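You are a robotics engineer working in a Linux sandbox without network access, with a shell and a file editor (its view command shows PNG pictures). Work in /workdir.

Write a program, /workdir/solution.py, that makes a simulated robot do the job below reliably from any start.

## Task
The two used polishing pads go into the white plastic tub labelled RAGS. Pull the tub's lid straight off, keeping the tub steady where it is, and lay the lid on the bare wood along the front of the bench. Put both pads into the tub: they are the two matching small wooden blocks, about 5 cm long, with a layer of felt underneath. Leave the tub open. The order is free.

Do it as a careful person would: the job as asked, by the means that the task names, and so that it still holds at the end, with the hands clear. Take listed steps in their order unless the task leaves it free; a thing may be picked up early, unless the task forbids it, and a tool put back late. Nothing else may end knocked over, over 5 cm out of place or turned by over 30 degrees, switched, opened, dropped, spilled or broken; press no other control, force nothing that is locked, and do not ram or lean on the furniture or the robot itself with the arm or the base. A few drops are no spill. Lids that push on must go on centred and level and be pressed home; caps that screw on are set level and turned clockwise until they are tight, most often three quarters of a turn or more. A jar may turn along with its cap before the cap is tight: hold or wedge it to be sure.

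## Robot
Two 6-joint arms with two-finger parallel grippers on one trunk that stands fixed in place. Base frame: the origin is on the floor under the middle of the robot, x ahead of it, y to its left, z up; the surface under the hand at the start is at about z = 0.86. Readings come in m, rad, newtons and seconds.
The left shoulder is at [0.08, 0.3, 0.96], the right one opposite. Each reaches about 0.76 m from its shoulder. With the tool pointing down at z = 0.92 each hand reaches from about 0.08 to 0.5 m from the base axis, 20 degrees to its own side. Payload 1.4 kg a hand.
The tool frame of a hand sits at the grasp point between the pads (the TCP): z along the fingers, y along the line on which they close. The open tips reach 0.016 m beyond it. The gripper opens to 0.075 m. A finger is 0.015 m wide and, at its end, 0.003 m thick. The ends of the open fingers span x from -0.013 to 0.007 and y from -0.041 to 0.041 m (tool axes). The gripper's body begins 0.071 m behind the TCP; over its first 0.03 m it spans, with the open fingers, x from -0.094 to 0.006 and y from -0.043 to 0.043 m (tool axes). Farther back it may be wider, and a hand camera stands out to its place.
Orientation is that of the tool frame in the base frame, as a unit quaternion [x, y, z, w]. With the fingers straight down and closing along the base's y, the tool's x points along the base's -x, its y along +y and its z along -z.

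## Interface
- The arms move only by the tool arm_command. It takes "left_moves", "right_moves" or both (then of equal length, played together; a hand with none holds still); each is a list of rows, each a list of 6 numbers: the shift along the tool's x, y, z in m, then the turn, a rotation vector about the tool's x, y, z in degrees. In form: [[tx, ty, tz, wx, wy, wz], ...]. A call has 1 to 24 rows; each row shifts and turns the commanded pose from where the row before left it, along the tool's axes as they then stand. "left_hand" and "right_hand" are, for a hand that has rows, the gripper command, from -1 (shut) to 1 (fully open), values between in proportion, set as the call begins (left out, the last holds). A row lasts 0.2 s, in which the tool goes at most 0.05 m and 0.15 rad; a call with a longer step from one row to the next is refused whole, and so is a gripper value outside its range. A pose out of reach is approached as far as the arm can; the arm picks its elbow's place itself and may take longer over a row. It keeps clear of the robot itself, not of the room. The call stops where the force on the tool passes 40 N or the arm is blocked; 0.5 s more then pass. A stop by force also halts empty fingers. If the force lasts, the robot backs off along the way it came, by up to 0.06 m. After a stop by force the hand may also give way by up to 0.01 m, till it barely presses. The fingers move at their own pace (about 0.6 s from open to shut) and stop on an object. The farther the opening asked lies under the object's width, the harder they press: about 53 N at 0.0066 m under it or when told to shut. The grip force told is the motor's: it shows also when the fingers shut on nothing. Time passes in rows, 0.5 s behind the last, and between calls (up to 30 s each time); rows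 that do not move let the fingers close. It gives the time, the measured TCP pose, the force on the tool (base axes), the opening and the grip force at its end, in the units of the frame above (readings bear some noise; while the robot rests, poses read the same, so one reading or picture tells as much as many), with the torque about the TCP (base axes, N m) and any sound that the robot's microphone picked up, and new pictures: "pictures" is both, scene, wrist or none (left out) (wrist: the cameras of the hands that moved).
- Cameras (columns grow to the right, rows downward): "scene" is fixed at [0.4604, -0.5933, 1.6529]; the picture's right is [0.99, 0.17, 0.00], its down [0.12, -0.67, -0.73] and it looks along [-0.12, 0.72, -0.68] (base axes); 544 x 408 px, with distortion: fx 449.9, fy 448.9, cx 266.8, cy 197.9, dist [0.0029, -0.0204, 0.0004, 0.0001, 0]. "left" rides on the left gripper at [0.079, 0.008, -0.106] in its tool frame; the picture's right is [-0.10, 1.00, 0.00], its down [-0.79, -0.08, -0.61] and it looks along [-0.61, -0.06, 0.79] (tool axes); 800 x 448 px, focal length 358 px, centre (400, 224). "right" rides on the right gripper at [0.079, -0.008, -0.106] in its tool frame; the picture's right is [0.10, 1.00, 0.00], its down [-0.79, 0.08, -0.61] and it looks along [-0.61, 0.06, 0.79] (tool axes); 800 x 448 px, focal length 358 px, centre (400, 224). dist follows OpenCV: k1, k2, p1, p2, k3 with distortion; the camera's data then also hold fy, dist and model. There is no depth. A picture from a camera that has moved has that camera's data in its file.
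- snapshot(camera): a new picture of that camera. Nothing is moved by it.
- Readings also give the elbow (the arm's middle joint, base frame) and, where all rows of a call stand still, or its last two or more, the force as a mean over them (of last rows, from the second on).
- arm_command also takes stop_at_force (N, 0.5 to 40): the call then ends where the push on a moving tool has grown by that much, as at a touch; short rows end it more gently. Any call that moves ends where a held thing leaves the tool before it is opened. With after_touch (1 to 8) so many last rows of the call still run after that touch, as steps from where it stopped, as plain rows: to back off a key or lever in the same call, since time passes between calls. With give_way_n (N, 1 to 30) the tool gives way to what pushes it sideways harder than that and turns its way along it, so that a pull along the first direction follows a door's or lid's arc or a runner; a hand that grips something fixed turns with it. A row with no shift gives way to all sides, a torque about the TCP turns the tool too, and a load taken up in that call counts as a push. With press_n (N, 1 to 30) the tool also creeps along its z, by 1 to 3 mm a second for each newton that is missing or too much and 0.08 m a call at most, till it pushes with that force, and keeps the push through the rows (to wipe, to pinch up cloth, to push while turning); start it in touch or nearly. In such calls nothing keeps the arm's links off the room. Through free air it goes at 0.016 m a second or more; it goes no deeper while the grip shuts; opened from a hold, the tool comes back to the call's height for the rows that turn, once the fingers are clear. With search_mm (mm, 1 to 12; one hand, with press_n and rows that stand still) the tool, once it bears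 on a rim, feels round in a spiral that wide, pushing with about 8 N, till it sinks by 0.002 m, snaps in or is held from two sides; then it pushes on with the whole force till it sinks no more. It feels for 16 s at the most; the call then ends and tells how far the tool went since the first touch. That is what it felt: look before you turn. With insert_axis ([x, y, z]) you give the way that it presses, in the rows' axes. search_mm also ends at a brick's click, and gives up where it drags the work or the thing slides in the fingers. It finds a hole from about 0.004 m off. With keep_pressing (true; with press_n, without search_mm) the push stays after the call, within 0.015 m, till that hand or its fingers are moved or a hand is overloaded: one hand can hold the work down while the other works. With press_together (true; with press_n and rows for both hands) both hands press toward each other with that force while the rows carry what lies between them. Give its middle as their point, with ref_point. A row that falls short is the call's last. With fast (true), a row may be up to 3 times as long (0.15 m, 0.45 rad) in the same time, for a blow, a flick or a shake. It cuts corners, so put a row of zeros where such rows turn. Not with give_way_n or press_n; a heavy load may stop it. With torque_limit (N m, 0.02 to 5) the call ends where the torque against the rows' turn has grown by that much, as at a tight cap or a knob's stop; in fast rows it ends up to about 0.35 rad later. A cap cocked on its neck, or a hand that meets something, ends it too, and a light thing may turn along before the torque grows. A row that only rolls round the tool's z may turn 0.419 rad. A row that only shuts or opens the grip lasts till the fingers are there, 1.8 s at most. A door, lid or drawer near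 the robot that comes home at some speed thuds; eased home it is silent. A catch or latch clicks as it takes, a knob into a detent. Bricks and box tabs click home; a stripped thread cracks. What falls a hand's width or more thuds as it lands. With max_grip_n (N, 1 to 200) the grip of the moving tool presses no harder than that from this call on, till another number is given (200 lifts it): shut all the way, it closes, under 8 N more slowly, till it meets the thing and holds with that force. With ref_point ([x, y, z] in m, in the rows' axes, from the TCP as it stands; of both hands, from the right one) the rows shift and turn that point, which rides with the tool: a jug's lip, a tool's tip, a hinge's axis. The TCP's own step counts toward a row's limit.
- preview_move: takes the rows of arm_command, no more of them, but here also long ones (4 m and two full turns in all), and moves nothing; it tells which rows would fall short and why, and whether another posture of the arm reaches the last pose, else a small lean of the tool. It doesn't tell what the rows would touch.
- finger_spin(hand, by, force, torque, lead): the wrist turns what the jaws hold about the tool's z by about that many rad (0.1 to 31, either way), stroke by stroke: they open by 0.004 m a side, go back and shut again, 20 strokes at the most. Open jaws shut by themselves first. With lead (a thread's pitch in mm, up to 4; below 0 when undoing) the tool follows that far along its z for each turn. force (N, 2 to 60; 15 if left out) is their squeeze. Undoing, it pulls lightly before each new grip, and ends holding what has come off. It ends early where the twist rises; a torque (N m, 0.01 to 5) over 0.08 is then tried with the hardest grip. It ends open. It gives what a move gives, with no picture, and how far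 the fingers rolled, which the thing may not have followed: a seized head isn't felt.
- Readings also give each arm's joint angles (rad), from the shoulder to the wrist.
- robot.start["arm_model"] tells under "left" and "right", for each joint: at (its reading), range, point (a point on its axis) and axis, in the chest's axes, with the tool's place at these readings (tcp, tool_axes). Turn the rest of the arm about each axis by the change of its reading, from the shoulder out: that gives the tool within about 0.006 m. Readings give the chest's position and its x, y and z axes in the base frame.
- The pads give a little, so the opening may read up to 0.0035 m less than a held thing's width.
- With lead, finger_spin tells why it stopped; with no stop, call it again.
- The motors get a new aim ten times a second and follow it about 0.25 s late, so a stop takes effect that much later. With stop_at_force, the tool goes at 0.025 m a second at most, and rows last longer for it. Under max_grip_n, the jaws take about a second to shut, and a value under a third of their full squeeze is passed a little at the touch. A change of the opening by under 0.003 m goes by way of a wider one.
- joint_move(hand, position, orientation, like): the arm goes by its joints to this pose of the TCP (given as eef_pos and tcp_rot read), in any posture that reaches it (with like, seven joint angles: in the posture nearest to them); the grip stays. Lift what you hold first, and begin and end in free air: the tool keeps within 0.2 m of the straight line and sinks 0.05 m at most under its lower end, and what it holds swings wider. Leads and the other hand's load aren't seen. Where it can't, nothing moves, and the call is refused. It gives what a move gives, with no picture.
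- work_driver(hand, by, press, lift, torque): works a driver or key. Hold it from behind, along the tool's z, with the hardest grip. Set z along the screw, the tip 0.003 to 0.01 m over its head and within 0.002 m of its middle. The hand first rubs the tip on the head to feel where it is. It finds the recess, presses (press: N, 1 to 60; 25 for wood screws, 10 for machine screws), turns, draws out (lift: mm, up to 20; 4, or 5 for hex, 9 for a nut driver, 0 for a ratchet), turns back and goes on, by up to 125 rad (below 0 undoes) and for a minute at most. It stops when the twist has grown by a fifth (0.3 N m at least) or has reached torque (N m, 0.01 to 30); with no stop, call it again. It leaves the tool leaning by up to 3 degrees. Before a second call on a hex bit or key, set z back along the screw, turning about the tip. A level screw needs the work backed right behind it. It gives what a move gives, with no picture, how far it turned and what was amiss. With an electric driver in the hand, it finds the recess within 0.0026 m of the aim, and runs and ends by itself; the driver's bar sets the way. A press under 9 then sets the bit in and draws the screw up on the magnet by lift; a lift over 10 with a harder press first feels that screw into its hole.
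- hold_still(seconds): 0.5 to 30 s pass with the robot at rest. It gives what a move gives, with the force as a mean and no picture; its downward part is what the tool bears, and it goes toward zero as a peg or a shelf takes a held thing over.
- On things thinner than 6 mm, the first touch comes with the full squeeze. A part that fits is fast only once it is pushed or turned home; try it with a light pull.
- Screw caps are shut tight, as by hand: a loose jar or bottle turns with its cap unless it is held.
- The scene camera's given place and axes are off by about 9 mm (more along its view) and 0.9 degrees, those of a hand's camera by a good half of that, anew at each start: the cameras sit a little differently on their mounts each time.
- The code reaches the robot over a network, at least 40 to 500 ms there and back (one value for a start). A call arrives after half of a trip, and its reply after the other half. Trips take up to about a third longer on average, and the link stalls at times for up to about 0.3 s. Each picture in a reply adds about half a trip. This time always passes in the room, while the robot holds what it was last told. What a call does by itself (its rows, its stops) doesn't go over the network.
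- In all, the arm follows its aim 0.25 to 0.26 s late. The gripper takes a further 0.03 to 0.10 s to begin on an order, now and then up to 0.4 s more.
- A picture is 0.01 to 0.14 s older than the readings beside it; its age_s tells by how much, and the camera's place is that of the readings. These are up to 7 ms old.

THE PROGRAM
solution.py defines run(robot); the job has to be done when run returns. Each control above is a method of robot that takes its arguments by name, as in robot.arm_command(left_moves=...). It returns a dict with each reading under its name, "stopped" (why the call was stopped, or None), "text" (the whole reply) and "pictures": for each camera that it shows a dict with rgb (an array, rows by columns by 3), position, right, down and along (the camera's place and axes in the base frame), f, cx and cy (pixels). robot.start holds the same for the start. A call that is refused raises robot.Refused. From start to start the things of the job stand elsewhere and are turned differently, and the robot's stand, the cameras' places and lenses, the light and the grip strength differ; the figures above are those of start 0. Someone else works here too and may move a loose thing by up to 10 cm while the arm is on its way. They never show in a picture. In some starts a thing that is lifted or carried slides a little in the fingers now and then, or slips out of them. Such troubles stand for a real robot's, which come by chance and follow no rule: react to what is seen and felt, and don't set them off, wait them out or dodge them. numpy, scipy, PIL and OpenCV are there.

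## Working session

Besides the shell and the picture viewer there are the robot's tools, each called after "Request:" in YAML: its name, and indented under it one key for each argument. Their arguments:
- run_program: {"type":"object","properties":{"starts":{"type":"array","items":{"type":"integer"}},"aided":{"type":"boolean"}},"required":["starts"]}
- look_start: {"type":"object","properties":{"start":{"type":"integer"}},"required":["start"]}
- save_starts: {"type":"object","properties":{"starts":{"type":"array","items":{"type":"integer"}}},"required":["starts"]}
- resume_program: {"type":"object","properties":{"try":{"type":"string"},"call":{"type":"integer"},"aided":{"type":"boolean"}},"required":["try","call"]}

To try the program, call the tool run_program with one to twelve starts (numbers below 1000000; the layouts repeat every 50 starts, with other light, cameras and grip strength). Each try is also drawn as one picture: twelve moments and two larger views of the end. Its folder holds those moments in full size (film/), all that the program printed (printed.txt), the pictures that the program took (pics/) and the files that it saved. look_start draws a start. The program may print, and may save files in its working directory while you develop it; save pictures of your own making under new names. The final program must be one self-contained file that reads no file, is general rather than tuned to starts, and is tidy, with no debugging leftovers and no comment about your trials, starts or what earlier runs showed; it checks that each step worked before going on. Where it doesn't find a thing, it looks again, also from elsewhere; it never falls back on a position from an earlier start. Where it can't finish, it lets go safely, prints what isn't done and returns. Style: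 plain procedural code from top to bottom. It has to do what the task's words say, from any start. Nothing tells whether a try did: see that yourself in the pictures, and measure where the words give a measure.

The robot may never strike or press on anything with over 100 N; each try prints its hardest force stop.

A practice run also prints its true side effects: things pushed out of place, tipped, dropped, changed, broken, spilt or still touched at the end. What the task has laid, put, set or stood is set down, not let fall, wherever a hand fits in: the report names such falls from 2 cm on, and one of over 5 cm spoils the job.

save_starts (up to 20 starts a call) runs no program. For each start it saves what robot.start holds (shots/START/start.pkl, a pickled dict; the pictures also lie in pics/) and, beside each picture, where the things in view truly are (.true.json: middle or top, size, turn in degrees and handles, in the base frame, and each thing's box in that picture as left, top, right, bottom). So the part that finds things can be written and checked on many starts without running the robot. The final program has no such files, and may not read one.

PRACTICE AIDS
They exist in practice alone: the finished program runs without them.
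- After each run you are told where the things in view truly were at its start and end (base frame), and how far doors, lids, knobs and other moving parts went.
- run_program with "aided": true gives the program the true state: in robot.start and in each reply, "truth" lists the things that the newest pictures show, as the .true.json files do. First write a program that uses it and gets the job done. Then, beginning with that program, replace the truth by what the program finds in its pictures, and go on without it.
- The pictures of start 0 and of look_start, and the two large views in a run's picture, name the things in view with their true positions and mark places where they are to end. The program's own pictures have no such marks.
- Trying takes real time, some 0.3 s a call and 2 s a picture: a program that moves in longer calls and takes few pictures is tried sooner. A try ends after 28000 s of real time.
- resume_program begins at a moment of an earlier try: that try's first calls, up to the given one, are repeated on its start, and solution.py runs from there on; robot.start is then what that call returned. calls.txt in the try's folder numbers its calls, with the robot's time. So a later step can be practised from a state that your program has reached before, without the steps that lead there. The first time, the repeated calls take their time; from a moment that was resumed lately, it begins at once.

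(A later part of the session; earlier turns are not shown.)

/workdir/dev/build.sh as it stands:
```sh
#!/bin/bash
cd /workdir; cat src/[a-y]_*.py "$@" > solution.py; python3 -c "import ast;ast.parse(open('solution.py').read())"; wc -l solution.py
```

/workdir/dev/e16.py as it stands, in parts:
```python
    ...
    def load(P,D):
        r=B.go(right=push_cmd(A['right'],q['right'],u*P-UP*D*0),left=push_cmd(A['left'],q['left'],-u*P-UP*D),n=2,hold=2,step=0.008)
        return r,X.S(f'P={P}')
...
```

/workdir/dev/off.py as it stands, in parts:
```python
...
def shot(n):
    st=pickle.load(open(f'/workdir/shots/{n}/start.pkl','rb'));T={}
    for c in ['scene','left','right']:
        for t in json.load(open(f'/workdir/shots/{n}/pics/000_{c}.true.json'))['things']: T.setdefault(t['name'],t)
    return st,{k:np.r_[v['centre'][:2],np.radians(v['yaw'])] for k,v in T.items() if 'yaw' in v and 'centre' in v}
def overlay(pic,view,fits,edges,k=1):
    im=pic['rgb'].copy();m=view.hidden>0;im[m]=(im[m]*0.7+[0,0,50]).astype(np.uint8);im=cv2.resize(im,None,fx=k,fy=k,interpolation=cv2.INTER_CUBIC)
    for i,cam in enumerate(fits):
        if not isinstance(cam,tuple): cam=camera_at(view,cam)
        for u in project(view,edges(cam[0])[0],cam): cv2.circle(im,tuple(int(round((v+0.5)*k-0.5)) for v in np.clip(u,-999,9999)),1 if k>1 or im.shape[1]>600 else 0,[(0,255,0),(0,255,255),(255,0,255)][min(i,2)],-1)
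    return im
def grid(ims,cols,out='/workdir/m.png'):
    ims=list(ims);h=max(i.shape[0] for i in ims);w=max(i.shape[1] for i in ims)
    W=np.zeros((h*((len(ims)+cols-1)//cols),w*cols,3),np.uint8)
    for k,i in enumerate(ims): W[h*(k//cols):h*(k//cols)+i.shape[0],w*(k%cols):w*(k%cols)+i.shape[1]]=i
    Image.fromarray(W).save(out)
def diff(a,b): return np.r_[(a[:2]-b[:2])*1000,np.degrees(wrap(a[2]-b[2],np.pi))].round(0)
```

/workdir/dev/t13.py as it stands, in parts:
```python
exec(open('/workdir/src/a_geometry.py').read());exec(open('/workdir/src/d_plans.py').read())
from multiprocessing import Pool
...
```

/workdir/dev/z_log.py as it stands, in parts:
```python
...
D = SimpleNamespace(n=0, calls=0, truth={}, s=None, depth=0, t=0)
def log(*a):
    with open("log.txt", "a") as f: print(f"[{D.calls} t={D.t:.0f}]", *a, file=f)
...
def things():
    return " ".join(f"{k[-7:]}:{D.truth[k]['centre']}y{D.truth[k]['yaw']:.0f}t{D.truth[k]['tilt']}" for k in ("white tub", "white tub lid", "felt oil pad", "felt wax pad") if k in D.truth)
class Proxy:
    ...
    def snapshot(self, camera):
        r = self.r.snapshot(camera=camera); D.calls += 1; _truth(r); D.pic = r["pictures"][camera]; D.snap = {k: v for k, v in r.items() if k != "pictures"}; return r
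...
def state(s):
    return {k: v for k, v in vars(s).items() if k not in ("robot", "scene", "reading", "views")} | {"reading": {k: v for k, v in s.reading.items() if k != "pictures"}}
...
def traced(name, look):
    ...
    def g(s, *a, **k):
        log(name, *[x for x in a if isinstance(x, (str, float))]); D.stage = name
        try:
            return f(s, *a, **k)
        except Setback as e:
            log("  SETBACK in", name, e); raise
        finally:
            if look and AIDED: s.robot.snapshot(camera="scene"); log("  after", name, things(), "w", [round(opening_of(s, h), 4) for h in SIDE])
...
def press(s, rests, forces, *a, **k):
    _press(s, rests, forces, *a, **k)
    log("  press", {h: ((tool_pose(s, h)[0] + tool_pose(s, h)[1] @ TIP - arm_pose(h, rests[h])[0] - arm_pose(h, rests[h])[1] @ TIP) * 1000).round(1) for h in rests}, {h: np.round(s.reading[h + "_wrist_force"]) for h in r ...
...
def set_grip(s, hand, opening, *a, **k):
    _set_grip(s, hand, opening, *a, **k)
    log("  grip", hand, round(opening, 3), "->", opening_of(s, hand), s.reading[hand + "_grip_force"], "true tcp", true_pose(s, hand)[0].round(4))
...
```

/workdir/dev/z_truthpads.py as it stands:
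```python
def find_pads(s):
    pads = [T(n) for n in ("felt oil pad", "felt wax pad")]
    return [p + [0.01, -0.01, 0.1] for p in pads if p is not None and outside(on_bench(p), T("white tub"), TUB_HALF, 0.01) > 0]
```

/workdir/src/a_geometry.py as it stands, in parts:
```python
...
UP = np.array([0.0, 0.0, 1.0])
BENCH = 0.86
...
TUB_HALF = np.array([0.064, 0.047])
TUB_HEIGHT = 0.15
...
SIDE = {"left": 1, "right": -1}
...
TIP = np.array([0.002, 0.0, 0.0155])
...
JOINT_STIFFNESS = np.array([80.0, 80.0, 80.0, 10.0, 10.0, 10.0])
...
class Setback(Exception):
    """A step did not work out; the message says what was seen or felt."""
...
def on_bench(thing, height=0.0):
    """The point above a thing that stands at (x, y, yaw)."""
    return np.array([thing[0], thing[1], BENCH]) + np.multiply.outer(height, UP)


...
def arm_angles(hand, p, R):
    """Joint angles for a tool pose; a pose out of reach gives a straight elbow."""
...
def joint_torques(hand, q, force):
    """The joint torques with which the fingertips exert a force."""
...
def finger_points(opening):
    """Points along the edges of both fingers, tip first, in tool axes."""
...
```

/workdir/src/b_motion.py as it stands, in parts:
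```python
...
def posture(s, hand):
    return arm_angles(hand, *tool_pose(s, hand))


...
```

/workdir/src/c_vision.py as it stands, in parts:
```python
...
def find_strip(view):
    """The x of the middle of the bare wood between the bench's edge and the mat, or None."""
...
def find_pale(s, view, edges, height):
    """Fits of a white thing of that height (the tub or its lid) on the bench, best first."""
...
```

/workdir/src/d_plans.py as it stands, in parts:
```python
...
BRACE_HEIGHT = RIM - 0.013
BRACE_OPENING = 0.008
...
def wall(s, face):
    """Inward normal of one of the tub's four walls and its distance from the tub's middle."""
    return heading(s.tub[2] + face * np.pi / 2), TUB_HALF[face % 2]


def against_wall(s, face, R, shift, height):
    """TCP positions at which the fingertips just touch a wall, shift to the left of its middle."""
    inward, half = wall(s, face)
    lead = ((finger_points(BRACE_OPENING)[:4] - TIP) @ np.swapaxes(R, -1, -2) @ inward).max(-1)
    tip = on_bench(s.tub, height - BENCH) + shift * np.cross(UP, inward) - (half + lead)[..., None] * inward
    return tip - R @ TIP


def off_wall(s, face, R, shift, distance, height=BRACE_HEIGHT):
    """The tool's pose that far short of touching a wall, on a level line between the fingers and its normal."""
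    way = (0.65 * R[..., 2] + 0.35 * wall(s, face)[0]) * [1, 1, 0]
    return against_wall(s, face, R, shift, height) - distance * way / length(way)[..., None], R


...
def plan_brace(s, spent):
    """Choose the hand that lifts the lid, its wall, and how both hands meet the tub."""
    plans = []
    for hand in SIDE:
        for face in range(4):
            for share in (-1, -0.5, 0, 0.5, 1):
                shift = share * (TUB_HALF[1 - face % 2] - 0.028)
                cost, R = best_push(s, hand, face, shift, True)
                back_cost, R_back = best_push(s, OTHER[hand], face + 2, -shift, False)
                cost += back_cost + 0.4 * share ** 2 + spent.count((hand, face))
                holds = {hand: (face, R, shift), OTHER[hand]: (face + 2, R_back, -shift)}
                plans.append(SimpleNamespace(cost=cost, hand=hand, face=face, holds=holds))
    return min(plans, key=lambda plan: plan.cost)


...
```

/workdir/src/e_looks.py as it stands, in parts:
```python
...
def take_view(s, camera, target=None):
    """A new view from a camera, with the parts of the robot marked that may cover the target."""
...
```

```bash
cd /workdir/runs; cat 027_start1/log.txt; echo; cat 027_start2/log.txt; echo; for n in 3 5 11; do grep -E "plan|press|after (brace|loosen|lift)|SETBACK|grip|!" 027_start$n/log.txt | head -16 | sed 's/oil pad.*//' | cut -c1-230; echo; done
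```

```text
[1 t=0] survey
[8 t=10]   plan 2.38 left {'left': (-66, 'skew', 10, 'pitch', -0.07, 'roll', -1, 'shift', 0.036, 'half', 0.047), 'right': (114, 'skew', -30, 'pitch', -0.0, 'roll', 1, 'shift', -0.036, 'half', 0.047)}
[8 t=10] brace_tub
[12 t=23]   v05 sight left shut_tub_edges score 0.51 at [0.492 0.068 0.419] vs truth [-12.  -2.] -2deg dz -7.5 tilt 3.3 (0.4s)
[13 t=23]   v06 sight right shut_tub_edges score 0.60 at [0.503 0.079 0.441] vs truth [-1.  9.] -1deg dz -2.4 tilt 5.3 (0.5s)
[16 t=29]   v07 sight left shut_tub_edges score 0.50 at [0.493 0.067 0.443] vs truth [-11.  -3.] -1deg dz -9.0 tilt 3.1 (0.3s)
[17 t=29]   v08 sight right shut_tub_edges score 0.67 at [0.502 0.081 0.459] vs truth [-2. 11.] 0deg dz -3.3 tilt 5.5 (0.3s)
[22 t=37]   after brace_tub ite tub:[0.505, 0.068, 0.935]y-155t0 tub lid:[0.505, 0.068, 1.014]y-155t0 oil pad:[0.55, -0.181, 0.874]y-114t0 wax pad:[0.471, -0.132, 0.874]y111t0 w [0.0085, 0.0075]
[22 t=37] loosen_lid 14.0
[23 t=40]   press {'left': array([ -5.4, -21.3,  -0. ]), 'right': array([-44.6,  41.8,  -2.4])} {'left': array([-1.,  2., -0.]), 'right': array([-5., -4.,  1.])}
[24 t=43]   press {'left': array([ 1.1, -1.5,  0.5]), 'right': array([-1.9,  1.5, -1.3])} {'left': array([ 3., -1., -1.]), 'right': array([ 0.,  1., -1.])}
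[24 t=43]   SETBACK in loosen_lid the fingers have slid off the tub's walls
[25 t=43]   after loosen_lid ite tub:[0.452, 0.058, 0.935]y-179t0 tub lid:[0.452, 0.058, 1.014]y-179t0 oil pad:[0.55, -0.181, 0.874]y-114t0 wax pad:[0.471, -0.132, 0.874]y111t0 w [0.0085, 0.0075]
[25 t=43] end ite tub:[0.452, 0.058, 0.935]y-179t0 tub lid:[0.452, 0.058, 1.014]y-179t0 oil pad:[0.55, -0.181, 0.874]y-114t0 wax pad:[0.471, -0.132, 0.874]y111t0

[1 t=0] survey
[8 t=9]   plan 0.72 right {'right': (93, 'skew', -10, 'pitch', -0.07, 'roll', -1, 'shift', 0.0, 'half', 0.064), 'left': (-87, 'skew', 24, 'pitch', -0.0, 'roll', 1, 'shift', -0.0, 'half', 0.064)}
[8 t=9] brace_tub
[12 t=24]   v05 sight left shut_tub_edges score 0.51 at [0.553 0.064 1.64 ] vs truth [-12.  -2.] -0deg dz -16.2 tilt 4.6 (0.4s)
[13 t=24]   v06 sight right shut_tub_edges score 0.58 at [0.58  0.065 1.698] vs truth [15. -1.] 3deg dz 9.3 tilt 2.6 (0.4s)
[16 t=29]   v07 sight left shut_tub_edges score 0.58 at [0.551 0.06  1.645] vs truth [-14.  -6.] 0deg dz -21.2 tilt 5.1 (0.2s)
[17 t=29]   v08 sight right shut_tub_edges score 0.52 at [0.58  0.073 1.611] vs truth [15.  7.] -2deg dz 5.0 tilt 1.9 (0.2s)
[22 t=37]   after brace_tub ite tub:[0.57, 0.066, 0.935]y93t0 tub lid:[0.57, 0.066, 1.014]y93t0 oil pad:[0.597, -0.25, 0.874]y-179t0 wax pad:[0.414, -0.122, 0.874]y-165t0 w [0.0074, 0.0082]
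[22 t=37] loosen_lid 14.0
[23 t=40]   press {'left': array([-1.4, -5.8,  1.3]), 'right': array([-4.3,  4.4,  0.8])} {'left': array([ 2., 12., -1.]), 'right': array([  5., -12.,  -2.])}
[24 t=42]    ! None pop
[24 t=42]   grip right 0.014 -> 0.0139 0.1 true tcp [ 0.565 -0.016  0.999]
[25 t=44]   press {'left': array([0.5, 1.7, 0.6]), 'right': array([ 0.8, -0.3,  1.4])} {'left': array([-1.,  0.,  0.]), 'right': array([ 0.,  0., -2.])}
[26 t=44]   after loosen_lid ite tub:[0.57, 0.067, 0.935]y93t0 tub lid:[0.57, 0.066, 1.015]y93t1 oil pad:[0.597, -0.25, 0.874]y-179t0 wax pad:[0.414, -0.122, 0.874]y-165t0 w [0.0074, 0.0139]
[26 t=44] lift_lid
[29 t=48]   v09 sight right shut_tub_edges score 0.59 at [0.582 0.065 1.685] vs truth [12. -1.] 4deg dz 7.3 tilt 2.0 (0.3s)
[34 t=57]   grip right 0 -> 0.0 44.7 true tcp [ 0.567 -0.014  1.013]
[34 t=57]   SETBACK in lift_lid the lid is not in the right hand
[35 t=57]   after lift_lid ite tub:[0.57, 0.066, 0.935]y93t0 tub lid:[0.57, 0.066, 1.015]y93t0 oil pad:[0.597, -0.25, 0.874]y-179t0 wax pad:[0.414, -0.122, 0.874]y-165t0 w [0.0074, 0.0]
[35 t=57] end ite tub:[0.57, 0.066, 0.935]y93t0 tub lid:[0.57, 0.066, 1.015]y93t0 oil pad:[0.597, -0.25, 0.874]y-179t0 wax pad:[0.414, -0.122, 0.874]y-165t0

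[8 t=11]   plan 1.18 left {'left': (-73, 'skew', 10, 'pitch', -0.07, 'roll', -1, 'shift', 0.01, 'half', 0.064), 'right': (107, 'skew', -30, 'pitch', 0.1, 'roll', 1, 'shift', -0.01, 'half', 0.064)}
[22 t=40]   after brace_tub ite tub:[0.552, 0.023, 0.935]y-72t0 tub lid:[0.552, 0.023, 1.014]y-72t0 
[23 t=43]   press {'left': array([-1.3, -3.8,  0.2]), 'right': array([-2.8,  3.7,  1. ])} {'left': array([-4., 10.,  1.]), 'right': array([  5., -12.,   1.])}
[24 t=45]   grip left 0.014 -> 0.0135 0.1 true tcp [0.525 0.1   0.996]
[25 t=47]   grip left 0.019 -> 0.0182 0.0 true tcp [0.524 0.1   0.998]
[26 t=49]    ! None pop
[26 t=49]   grip left 0.024 -> 0.0241 0.0 true tcp [0.524 0.101 0.998]
[27 t=52]   press {'left': array([-0.4,  1.8,  3.2]), 'right': array([ 1.1, -0.3, -0.2])} {'left': array([ 0.,  1., -0.]), 'right': array([-3., -1., -0.])}
[28 t=52]   after loosen_lid ite tub:[0.552, 0.024, 0.935]y-71t0 tub lid:[0.552, 0.024, 1.015]y-71t1 
[35 t=65]   grip left 0 -> 0.0059 55.2 true tcp [0.528 0.102 1.017]
[39 t=72]   grip left 0.026 -> 0.0256 0.1 true tcp [0.52  0.124 1.016]
[42 t=78]   grip left 0 -> 0.0061 56.0 true tcp [0.527 0.108 1.017]
[44 t=80]   after lift_lid ite tub:[0.554, 0.021, 0.935]y-73t0 tub lid:[0.546, 0.038, 1.034]y-72t3 
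[49 t=97]   grip left 0.026 -> 0.026 0.1 true tcp [0.501 0.289 0.917]
[64 t=124]   grip right 0 -> 0.0511 55.5 true tcp [ 0.599 -0.262  0.885]
[73 t=145]    ! None thud

[8 t=10]   plan 0.71 right {'right': (93, 'skew', -10, 'pitch', -0.07, 'roll', 1, 'shift', 0.0, 'half', 0.064), 'left': (-87, 'skew', 30, 'pitch', 0.1, 'roll', -1, 'shift', -0.0, 'half', 0.064)}
[21 t=34]   after brace_tub ite tub:[0.475, 0.12, 0.935]y94t0 tub lid:[0.475, 0.12, 1.014]y94t0 
[22 t=37]   press {'left': array([-1.3, -3.1,  0.2]), 'right': array([-1.9,  3.8,  1.5])} {'left': array([ 0., 12., -1.]), 'right': array([  3., -12.,  -0.])}
[23 t=39]   grip right 0.014 -> 0.0139 0.2 true tcp [0.467 0.036 1.002]
[24 t=40]    ! None pop
[24 t=40]   grip right 0.019 -> 0.0189 0.0 true tcp [0.467 0.036 1.001]
[25 t=43]   press {'left': array([ 0.4,  0.5, -0.1]), 'right': array([ 0.7, -0.8,  1.9])} {'left': array([-1.,  1., -0.]), 'right': array([ 0., -1.,  1.])}
[26 t=43]   after loosen_lid ite tub:[0.475, 0.12, 0.935]y94t0 tub lid:[0.476, 0.12, 1.015]y94t0 
[34 t=56]   grip right 0 -> 0.0056 54.1 true tcp [0.469 0.036 1.015]
[39 t=64]   grip right 0.026 -> 0.0257 0.0 true tcp [0.47  0.015 1.018]
[42 t=68]   grip right 0 -> 0.006 53.9 true tcp [0.471 0.03  1.017]
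[44 t=70]   after lift_lid ite tub:[0.476, 0.121, 0.935]y94t0 tub lid:[0.476, 0.104, 1.041]y94t1 
[50 t=87]   grip right 0.026 -> 0.026 0.5 true tcp [ 0.415 -0.147  0.928]
[66 t=113]   grip right 0 -> 0.0313 54.2 true tcp [ 0.472 -0.278  0.883]
[76 t=132]    ! None thud
[76 t=132]   grip right 0.044 -> 0.0442 0.1 true tcp [0.473 0.124 1.018]

[8 t=9]   plan 0.22 right {'right': (87, 'skew', 0, 'pitch', -0.1, 'roll', 1, 'shift', 0.0, 'half', 0.047), 'left': (-93, 'skew', 35, 'pitch', 0.2, 'roll', -1, 'shift', -0.0, 'half', 0.047)}
[21 t=30]   after brace_tub ite tub:[0.481, 0.174, 0.935]y177t0 tub lid:[0.481, 0.174, 1.014]y177t0 
[22 t=33]   press {'left': array([-6.1, -4.8,  2. ]), 'right': array([-0.2,  1.7,  1.1])} {'left': array([ 0., 12., -0.]), 'right': array([  2., -12.,  -0.])}
[23 t=35]   grip right 0.014 -> 0.0142 0.1 true tcp [0.475 0.103 0.999]
[24 t=36]    ! None pop
[24 t=36]   grip right 0.019 -> 0.0191 0.0 true tcp [0.477 0.103 1.   ]
[25 t=38]   press {'left': array([-1. , -0.3, -0.3]), 'right': array([ 3.4, -1.8,  2.5])} {'left': array([ 0.,  1., -1.]), 'right': array([-3., -1.,  2.])}
[26 t=38]   after loosen_lid ite tub:[0.482, 0.173, 0.935]y-178t0 tub lid:[0.482, 0.174, 1.015]y-179t0 
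[33 t=48]   grip right 0 -> 0.0058 56.3 true tcp [0.475 0.105 1.015]
[38 t=55]   grip right 0.026 -> 0.0258 0.0 true tcp [0.474 0.083 1.014]
[41 t=59]   grip right 0 -> 0.0061 56.5 true tcp [0.476 0.1   1.015]
[43 t=61]   after lift_lid ite tub:[0.484, 0.176, 0.935]y-177t0 tub lid:[0.481, 0.158, 1.033]y-178t1 
[49 t=76]   grip right 0.026 -> 0.0261 0.1 true tcp [ 0.417 -0.382  0.905]
[65 t=100]   grip left 0 -> 0.0313 55.8 true tcp [ 0.484 -0.109  0.881]
[74 t=117]    ! None thud
[74 t=117]   grip left 0.044 -> 0.0441 0.0 true tcp [0.478 0.173 1.   ]
```

View /workdir/runs/027_start1/film.png

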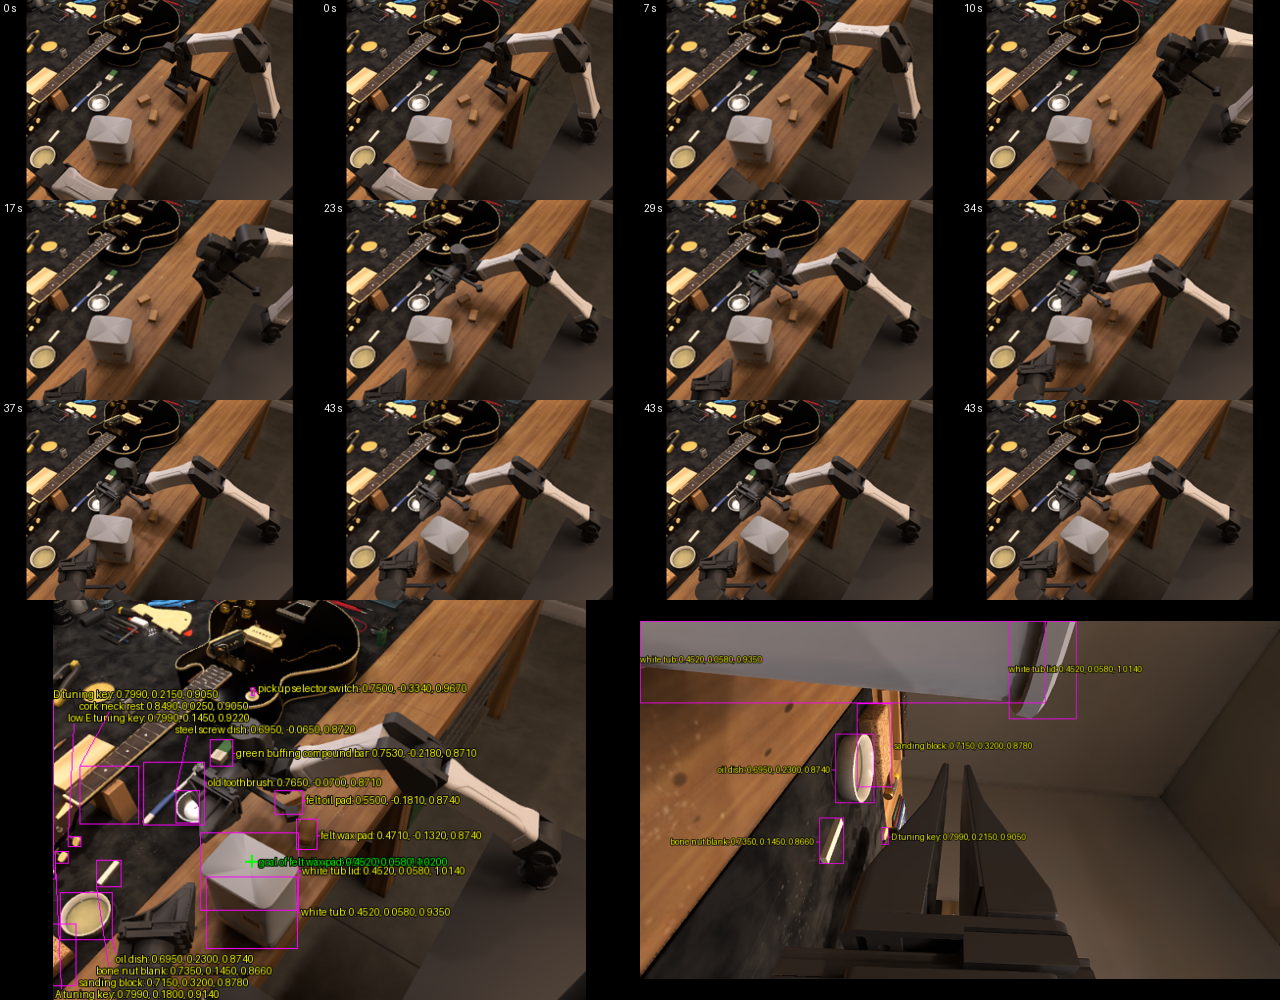

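```bash
cd /workdir; cat >> dev/off.py <<'EOF'
def load_view(path):
    d=pickle.load(open(path,'rb'));s=SimpleNamespace(**d['s'])
    s.robot=SimpleNamespace(snapshot=lambda camera:{'pictures':{camera:d['pic']}})
    T={k:np.r_[v['centre'][:2],np.radians(v['yaw'])] for k,v in d['truth'].items() if 'yaw' in v and 'centre' in v}
    return s,take_view(s,d['camera'],d['target']),d,T
EOF
cat > dev/t21.py <<'EOF'
exec(open('/workdir/dev/off.py').read())
ims=[]
for n in (6,2):
  for k in (2,3,4):
    f=f'/workdir/runs/027_start{n}/v{k:02d}.pkl'
    if not os.path.exists(f): continue
    s,v,d,T=load_view(f);st=find_strip(v);fits=find_pale(s,v,shut_tub_edges,TUB_HEIGHT)
    print(n,d['camera'],st,[(round(a,2),diff(b,T['white tub'])) for a,b in fits[:3]])
    ims.append(overlay(d['pic'],v,[b for a,b in fits[:1]],shut_tub_edges))
grid(ims,2)
EOF
OMP_NUM_THREADS=1 python3 dev/t21.py
cat > dev/t22.py <<'EOF'
exec(open('/workdir/dev/off.py').read())
def compliance(hand,q,f):
    H=np.diag(JOINT_STIFFNESS)+np.array([(joint_torques(hand,q+1e-4*e,f)-joint_torques(hand,q,f))/1e-4 for e in np.eye(6)]).T
    J=np.array([joint_torques(hand,q,e) for e in np.eye(3)])
    return J@np.linalg.solve(H,J.T)
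for n in range(30):
    st,T=shot(n);tub=T['white tub'];s=SimpleNamespace(tub=tub,strip=0.455 if tub[0]<0.515 else 0.505 if tub[0]<0.6 else 0.605)
    P=plan_brace(s,[]);C=0;o=''
    for h,(f,R,sh) in P.holds.items():
        q=arm_angles(h,against_wall(s,f,R,sh,BRACE_HEIGHT),R);u=wall(s,f)[0]
        C=C+compliance(h,q,14*u);o+=f' {h[0]} sk={np.degrees(np.arcsin(np.cross(u,R[:,2])[2])):3.0f} p={-R[2,2]:5.2f} sh={sh*1000:3.0f}'
    u,half=wall(s,P.face);B=np.array([np.cross(UP,u),UP]);K=B@np.linalg.inv(C)@B.T
    print(n,f'c={P.cost:.1f} L={2*half}',o,'ratio',(14/(2*half)/np.linalg.eigvalsh(K)).round(2))
EOF
OMP_NUM_THREADS=1 python3 dev/t22.py
```

```text
6 scene 0.5050000000000001 [(np.float64(0.22), array([-206.,  361.,   -9.])), (np.float64(0.19), array([-162.,  256.,  -61.])), (np.float64(0.18), array([-187.,  407.,   81.]))]
2 scene 0.5200000000000002 [(np.float64(0.58), array([10., 11., -1.])), (np.float64(0.57), array([10., 11., -1.])), (np.float64(0.57), array([10., 11., -1.]))]
2 right 0.49000000000000016 [(np.float64(0.35), array([-49., -46., -86.])), (np.float64(0.19), array([-50., -38.,  -7.])), (np.float64(0.14), array([ 48., 312.,  13.]))]
2 left 0.6100000000000003 [(np.float64(0.25), array([121., -38.,  87.])), (np.float64(0.24), array([ 73., -50.,   9.])), (np.float64(0.23), array([ 261., -208.,  -67.]))]
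0 c=0.2 L=0.128  r sk= -5 p=-0.10 sh=  0 l sk= 29 p= 0.20 sh= -0 ratio [1.4  1.24]
1 c=2.2 L=0.094  l sk=  5 p=-0.07 sh= 36 r sk=-30 p= 0.10 sh=-36 ratio [1.82 1.7 ]
2 c=1.1 L=0.128  r sk=-15 p=-0.07 sh=  0 l sk= 24 p=-0.00 sh= -0 ratio [1.46 1.19]
3 c=0.8 L=0.128  l sk=  5 p=-0.07 sh= 10 r sk=-30 p= 0.10 sh=-10 ratio [1.34 1.22]
4 c=2.2 L=0.128  r sk=-25 p=-0.10 sh=  0 l sk= 18 p=-0.00 sh= -0 ratio [1.69 1.04]
5 c=0.6 L=0.128  r sk= -5 p=-0.07 sh=  0 l sk= 36 p=-0.00 sh= -0 ratio [1.37 1.  ]
6 c=0.2 L=0.094  l sk=  5 p=-0.10 sh=  0 r sk=-36 p=-0.00 sh= -0 ratio [2.05 1.65]
7 c=0.6 L=0.128  r sk= -5 p=-0.07 sh=  0 l sk= 30 p=-0.00 sh= -0 ratio [1.72 1.22]
8 c=2.6 L=0.094  l sk=  5 p=-0.07 sh= 36 r sk=-54 p=-0.00 sh=-36 ratio [2.32 1.48]
9 c=0.9 L=0.128  r sk=  0 p=-0.07 sh=  0 l sk= 52 p= 0.20 sh= -0 ratio [1.95 1.25]
10 c=0.2 L=0.128  r sk= -5 p=-0.10 sh=  0 l sk= 36 p=-0.00 sh= -0 ratio [1.77 1.16]
11 c=0.2 L=0.094  r sk=  0 p=-0.10 sh=  0 l sk= 35 p= 0.20 sh= -0 ratio [1.87 1.73]
12 c=0.6 L=0.094  r sk=  0 p=-0.10 sh=  0 l sk= 51 p= 0.30 sh= -0 ratio [3.09 1.82]
13 c=1.1 L=0.094  l sk= 10 p=-0.07 sh= 18 r sk=-24 p=-0.00 sh=-18 ratio [1.97 1.64]
14 c=0.2 L=0.094  r sk= -5 p=-0.10 sh=  0 l sk= 36 p=-0.00 sh= -0 ratio [2.23 1.76]
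15 c=4.1 L=0.094  r sk=  5 p=-0.07 sh=-36 l sk= 35 p= 0.20 sh= 36 ratio [1.84 1.44]
16 c=0.7 L=0.094  r sk=  0 p=-0.07 sh=-18 l sk= 29 p= 0.20 sh= 18 ratio [1.85 1.65]
17 c=0.3 L=0.094  r sk=  0 p=-0.10 sh=  0 l sk= 40 p= 0.30 sh= -0 ratio [2.4  1.69]
18 c=1.2 L=0.128  r sk=  5 p=-0.07 sh=  0 l sk= 45 p= 0.30 sh= -0 ratio [1.7 1.1]
19 c=0.5 L=0.094  l sk=  0 p=-0.07 sh=  0 r sk=-36 p=-0.00 sh= -0 ratio [1.9  1.54]
20 c=0.3 L=0.128  r sk=  0 p=-0.10 sh=  0 l sk= 41 p= 0.20 sh= -0 ratio [1.52 1.23]
21 c=2.4 L=0.094  l sk=-10 p=-0.07 sh= 18 r sk=-45 p= 0.30 sh=-18 ratio [2.32 1.37]
22 c=0.6 L=0.094  r sk=  0 p=-0.10 sh=  0 l sk= 51 p= 0.30 sh= -0 ratio [3.21 1.94]
23 c=1.3 L=0.128  r sk=  0 p=-0.07 sh=-10 l sk= 41 p= 0.20 sh= 10 ratio [1.44 1.17]
24 c=3.7 L=0.128  r sk= -5 p=-0.10 sh=  0 l sk= 73 p= 0.20 sh= -0 ratio [2.59 1.27]
25 c=2.5 L=0.128  l sk= 15 p=-0.07 sh= 19 r sk=-24 p=-0.00 sh=-19 ratio [1.61 1.07]
26 c=3.1 L=0.128  r sk=-25 p=-0.07 sh=-10 l sk= 12 p=-0.00 sh= 10 ratio [1.54 1.04]
27 c=0.2 L=0.128  r sk= -5 p=-0.10 sh=  0 l sk= 36 p=-0.00 sh= -0 ratio [1.48 1.2 ]
28 c=0.9 L=0.094  r sk=-10 p=-0.07 sh=-18 l sk= 18 p=-0.00 sh= 18 ratio [2.89 1.49]
29 c=0.4 L=0.128  r sk=-10 p=-0.10 sh=  0 l sk= 36 p=-0.00 sh= -0 ratio [1.45 1.15]
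```

```bash
cd /workdir; python3 - <<'EOF'
p='src/d_plans.py';t=open(p).read()
old=t[t.index('def against_wall'):t.index('def off_wall')]
new='''def against_wall(s, face, R, shift, height):
    """TCP positions at which the fingertips' leading corner touches a wall, shift to the left of its middle."""
    inward, half = wall(s, face)
    corners = (finger_points(BRACE_OPENING)[:4] - TIP) @ np.swapaxes(R, -1, -2)
    lead = (corners @ inward).max(-1, keepdims=True)
    weights = np.exp((corners @ inward - lead) / 0.001)
    left = np.cross(UP, inward)
    aside = (corners @ left * weights).sum(-1, keepdims=True) / weights.sum(-1, keepdims=True)
    return on_bench(s.tub, height - BENCH) + (shift - aside) * left - (half + lead) * inward - R @ TIP


'''
t=t.replace(old,new)
t=t.replace("shift = share * (TUB_HALF[1 - face % 2] - 0.028)","shift = share * (TUB_HALF[1 - face % 2] - 0.036)")
open(p,'w').write(t)
p='dev/z_log.py';t=open(p).read()
t=t.replace('''D.stage = name
''','''D.stage = name
        pickle.dump((state(s), a), open(f"s{D.calls}_{name}.pkl", "wb"))
''')
open(p,'w').write(t)
EOF
cat > dev/z_exp1.py <<'EOF'
def loosen_lid(s, plan, force):
    pickle.dump((state(s), plan), open(f"s{D.calls}_loosen.pkl", "wb"))
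    rests = {hand: posture(s, hand) for hand in SIDE}
    inward = {hand: wall(s, hold[0])[0] for hand, hold in plan.holds.items()}
    s.heard = ""
    for P in (5, 7, 9, 11, 13):
        log("P", P)
        press(s, rests, {hand: P * inward[hand] - 0.25 * P * UP * (hand != plan.hand) for hand in SIDE}, rows=4)
        for opening in (0.014, 0.019, 0.024):
            if "pop" not in s.heard:
                set_grip(s, plan.hand, opening, rest=1)
        s.robot.snapshot(camera="scene"); log(things()[:100])
        if "pop" in s.heard: break
        press(s, rests, {hand: 1.5 * inward[hand] for hand in SIDE}, rows=3)
        set_grip(s, plan.hand, 0.008)
    press(s, rests, {hand: np.zeros(3) for hand in SIDE})
    raise Setback("done")
EOF
dev/build.sh dev/z_log.py dev/z_truthpads.py dev/z_exp1.py
```

```text
1293 solution.py
```

View /workdir/m.png

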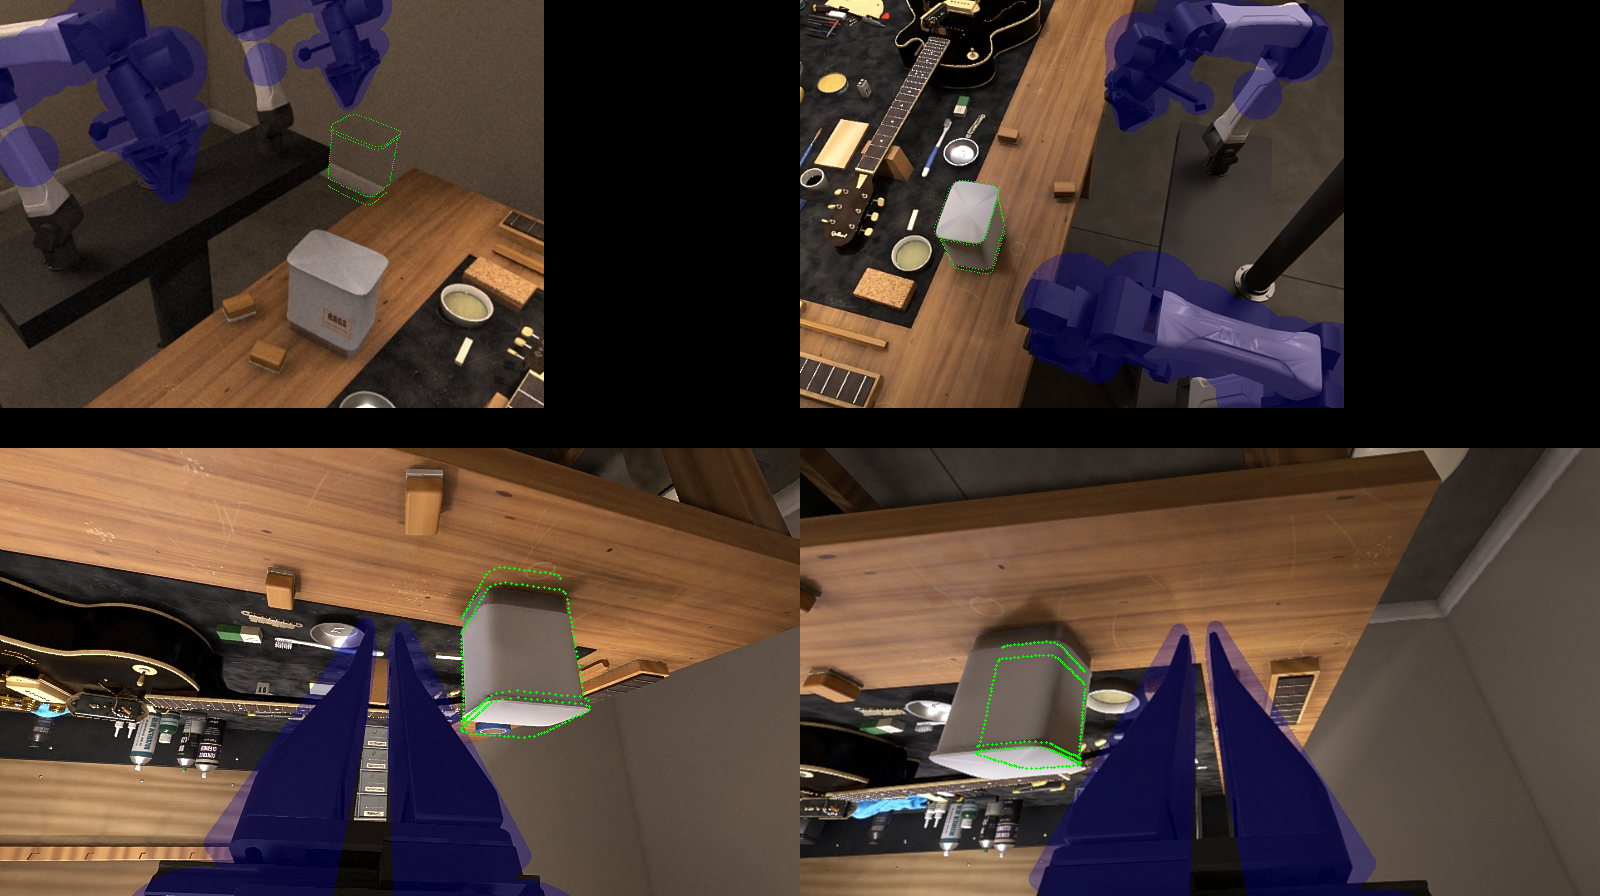

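Request:
run_program:
  starts: [0,3,11]
  aided: true

```text
start 0: the program ran to its end; ended at 39 s after 25 calls; force stops 0; side effects: rag tub is still touched; rag tub/cap is still touched; picture: runs/028_start0/film.png
truly, at the start (base frame, m): white tub middle [0.524, 0.17, 0.935], turned -88.0 degrees; felt oil pad middle [0.523, -0.16, 0.874], turned 135.0 degrees; felt wax pad middle [0.426, -0.061, 0.874], turned 110.0 degrees; white tub lid middle [0.524, 0.17, 1.014], turned -88.0 degrees; oil dish middle [0.695, 0.23, 0.874], turned -90.0 degrees; sanding block middle [0.715, 0.32, 0.878], turned -2.0 degrees; guitar bridge middle [0.695, -0.165, 0.869], turned -10.0 degrees; green buffing compound bar middle [0.753, -0.218, 0.871], turned -84.0 degrees; bone nut blank middle [0.735, 0.145, 0.866], turned -82.0 degrees; steel screw dish middle [0.695, -0.065, 0.872], turned -90.0 degrees; practice fingerboard middle [0.745, 0.515, 0.875], turned -90.0 degrees; D tuning key middle [0.799, 0.215, 0.905], turned to -0.0 degrees (shut 0.0, open 360.0); A tuning key middle [0.799, 0.18, 0.914], turned to -0.0 degrees (shut 0.0, open 360.0); fret hammer middle [0.775, 0.425, 0.87], turned 0.0 degrees; low E tuning key middle [0.799, 0.145, 0.922], turned to -0.0 degrees (shut 0.0, open 360.0); old toothbrush middle [0.765, -0.07, 0.871], turned -88.0 degrees
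truly, at the end (base frame, m): white tub middle [0.526, 0.173, 0.935], turned -89.0 degrees; felt oil pad middle [0.523, -0.16, 0.874], turned 135.0 degrees; felt wax pad middle [0.426, -0.061, 0.874], turned 110.0 degrees; white tub lid middle [0.526, 0.173, 1.015], turned -89.0 degrees; oil dish middle [0.695, 0.23, 0.874], turned -90.0 degrees; sanding block middle [0.715, 0.32, 0.878], turned -2.0 degrees; bone nut blank middle [0.735, 0.145, 0.866], turned -82.0 degrees; steel screw dish middle [0.695, -0.065, 0.872], turned -90.0 degrees; low E tuning key middle [0.799, 0.145, 0.922], turned to -0.0 degrees (shut 0.0, open 360.0); D tuning key middle [0.799, 0.215, 0.905], turned to -0.0 degrees (shut 0.0, open 360.0); A tuning key middle [0.799, 0.18, 0.914], turned to -0.0 degrees (shut 0.0, open 360.0); old toothbrush middle [0.765, -0.07, 0.871], turned -88.0 degrees; guitar bridge middle [0.695, -0.165, 0.869], turned -10.0 degrees; cork neck rest middle [0.849, 0.025, 0.905], turned -90.0 degrees; fret hammer middle [0.775, 0.425, 0.87], turned 0.0 degrees; practice fingerboard middle [0.745, 0.515, 0.875], turned -90.0 degrees
truly, parts that move: D tuning key turns from 0 (shut) to 360 (open) degrees: -0 at the start, -0 to -0 on the way, -0 at the end; A tuning key turns from 0 (shut) to 360 (open) degrees: -0 at the start, -0 to -0 on the way, -0 at the end; low E tuning key turns from 0 (shut) to 360 (open) degrees: -0 at the start, -0 to -0 on the way, -0 at the end; pickup selector switch turns from -22 (shut) to 22 (open) degrees: -0 at the start, -0 to -0 on the way, -0 at the end; first new fret slides from 0 (shut) to 2 (open) mm: 0 at the start, 0 to 0 on the way, 0 at the end; second new fret slides from 0 (shut) to 2 (open) mm: 0 at the start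, 0 to 0 on the way, 0 at the end; third new fret slides from 0 (shut) to 2 (open) mm: 0 at the start, 0 to 0 on the way, 0 at the end
done

start 3: the program ran to its end; ended at 49 s after 27 calls; force stops 0; side effects: rag tub is still touched; rag tub/cap is still touched; picture: runs/028_start3/film.png
truly, at the start (base frame, m): white tub middle [0.549, 0.024, 0.935], turned -73.0 degrees; felt oil pad middle [0.604, -0.259, 0.874], turned -95.0 degrees; felt wax pad middle [0.521, -0.281, 0.874], turned 28.0 degrees; guitar bridge middle [0.695, -0.215, 0.869], turned -10.0 degrees; first new fret middle [0.667, 0.465, 0.894], slid to 0.0 (shut 0.0, open 0.002); sanding block middle [0.715, 0.27, 0.878], turned -2.0 degrees; oil dish middle [0.695, 0.18, 0.874], turned -90.0 degrees; white tub lid middle [0.549, 0.024, 1.014], turned -73.0 degrees; second new fret middle [0.701, 0.465, 0.894], slid to 0.0 (shut 0.0, open 0.002); steel screw dish middle [0.695, -0.115, 0.872], turned -90.0 degrees; green buffing compound bar middle [0.753, -0.268, 0.871], turned -84.0 degrees; third new fret middle [0.733, 0.465, 0.894], slid to 0.0 (shut 0.0, open 0.002); practice fingerboard middle [0.745, 0.465, 0.875], turned -90.0 degrees; bone nut blank middle [0.735, 0.095, 0.866], turned -82.0 degrees; fret hammer middle [0.775, 0.375, 0.87], turned 0.0 degrees; old toothbrush middle [0.765, -0.12, 0.871], turned -88.0 degrees
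truly, at the end (base frame, m): white tub middle [0.552, 0.024, 0.935], turned -72.0 degrees; felt oil pad middle [0.604, -0.259, 0.874], turned -95.0 degrees; felt wax pad middle [0.521, -0.281, 0.874], turned 28.0 degrees; white tub lid middle [0.552, 0.024, 1.015], turned -72.0 degrees; pickup screw middle [0.688, -0.115, 0.869], turned -77.0 degrees; steel screw dish middle [0.695, -0.115, 0.872], turned -90.0 degrees; pickup screw middle [0.699, -0.118, 0.869], turned -109.0 degrees; oil dish middle [0.695, 0.18, 0.874], turned -90.0 degrees; old toothbrush middle [0.765, -0.12, 0.871], turned -88.0 degrees; bone nut blank middle [0.735, 0.095, 0.866], turned -82.0 degrees; guitar bridge middle [0.695, -0.215, 0.869], turned -10.0 degrees; sanding block middle [0.715, 0.27, 0.878], turned -2.0 degrees; low E tuning key middle [0.799, 0.095, 0.922], turned to -0.0 degrees (shut 0.0, open 360.0); A tuning key middle [0.799, 0.13, 0.914], turned to -0.0 degrees (shut 0.0, open 360.0); D tuning key middle [0.799, 0.165, 0.905], turned to -0.0 degrees (shut 0.0, open 360.0); cork neck rest middle [0.849, -0.025, 0.905], turned -90.0 degrees
truly, parts that move: first new fret slides from 0 (shut) to 2 (open) mm: 0 at the start, 0 to 0 on the way, 0 at the end; second new fret slides from 0 (shut) to 2 (open) mm: 0 at the start, 0 to 0 on the way, 0 at the end; third new fret slides from 0 (shut) to 2 (open) mm: 0 at the start, 0 to 0 on the way, 0 at the end; D tuning key turns from 0 (shut) to 360 (open) degrees: -0 at the start, -0 to -0 on the way, -0 at the end; A tuning key turns from 0 (shut) to 360 (open) degrees: -0 at the start, -0 to -0 on the way, -0 at the end; low E tuning key turns from 0 (shut) to 360 (open) degrees: -0 at the start, -0 to -0 on the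 way, -0 at the end; pickup selector switch turns from -22 (shut) to 22 (open) degrees: -0 at the start, -0 to -0 on the way, -0 at the end
done

start 11: the program ran to its end; ended at 54 s after 41 calls; force stops 0; side effects: rag tub is still touched; rag tub/cap is still touched; picture: runs/028_start11/film.png
truly, at the start (base frame, m): white tub middle [0.479, 0.171, 0.935], turned 177.0 degrees; felt oil pad middle [0.483, -0.108, 0.874], turned -80.0 degrees; felt wax pad middle [0.484, -0.21, 0.874], turned 122.0 degrees; white tub lid middle [0.479, 0.171, 1.014], turned 177.0 degrees; guitar bridge middle [0.645, -0.215, 0.869], turned -10.0 degrees; pickup screw middle [0.638, -0.115, 0.869], turned -77.0 degrees; green buffing compound bar middle [0.703, -0.268, 0.871], turned -84.0 degrees; steel screw dish middle [0.645, -0.115, 0.872], turned -90.0 degrees; pickup screw middle [0.649, -0.118, 0.869], turned -109.0 degrees; practice fingerboard middle [0.695, 0.465, 0.875], turned -90.0 degrees; gold guitar middle [0.8, -0.301, 0.926], turned -90.0 degrees
truly, at the end (base frame, m): white tub middle [0.48, 0.175, 0.935], turned 178.0 degrees; felt oil pad middle [0.483, -0.108, 0.874], turned -80.0 degrees; felt wax pad middle [0.484, -0.21, 0.874], turned 122.0 degrees; white tub lid middle [0.48, 0.175, 1.015], turned 178.0 degrees; oil dish middle [0.645, 0.18, 0.874], turned -90.0 degrees; sanding block middle [0.665, 0.27, 0.878], turned -2.0 degrees; bone nut blank middle [0.685, 0.095, 0.866], turned -82.0 degrees; low E tuning key middle [0.749, 0.095, 0.922], turned to -0.0 degrees (shut 0.0, open 360.0); A tuning key middle [0.749, 0.13, 0.914], turned to -0.0 degrees (shut 0.0, open 360.0); D tuning key middle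 [0.749, 0.165, 0.905], turned to -0.0 degrees (shut 0.0, open 360.0); pickup screw middle [0.638, -0.115, 0.869], turned -77.0 degrees; steel screw dish middle [0.645, -0.115, 0.872], turned -90.0 degrees; pickup screw middle [0.649, -0.118, 0.869], turned -109.0 degrees; fret hammer middle [0.725, 0.375, 0.87], turned 0.0 degrees; practice fingerboard middle [0.695, 0.465, 0.875], turned -90.0 degrees; guitar bridge middle [0.645, -0.215, 0.869], turned -10.0 degrees
truly, parts that move: low E tuning key turns from 0 (shut) to 360 (open) degrees: -0 at the start, -0 to -0 on the way, -0 at the end; A tuning key turns from 0 (shut) to 360 (open) degrees: -0 at the start, -0 to -0 on the way, -0 at the end; D tuning key turns from 0 (shut) to 360 (open) degrees: -0 at the start, -0 to -0 on the way, -0 at the end; first new fret slides from 0 (shut) to 2 (open) mm: 0 at the start, 0 to 0 on the way, 0 at the end; second new fret slides from 0 (shut) to 2 (open) mm: 0 at the start, 0 to 0 on the way, 0 at the end; third new fret slides from 0 (shut) to 2 (open) mm: 0 at the start, 0 to 0 on the way, 0 at the end
done
```

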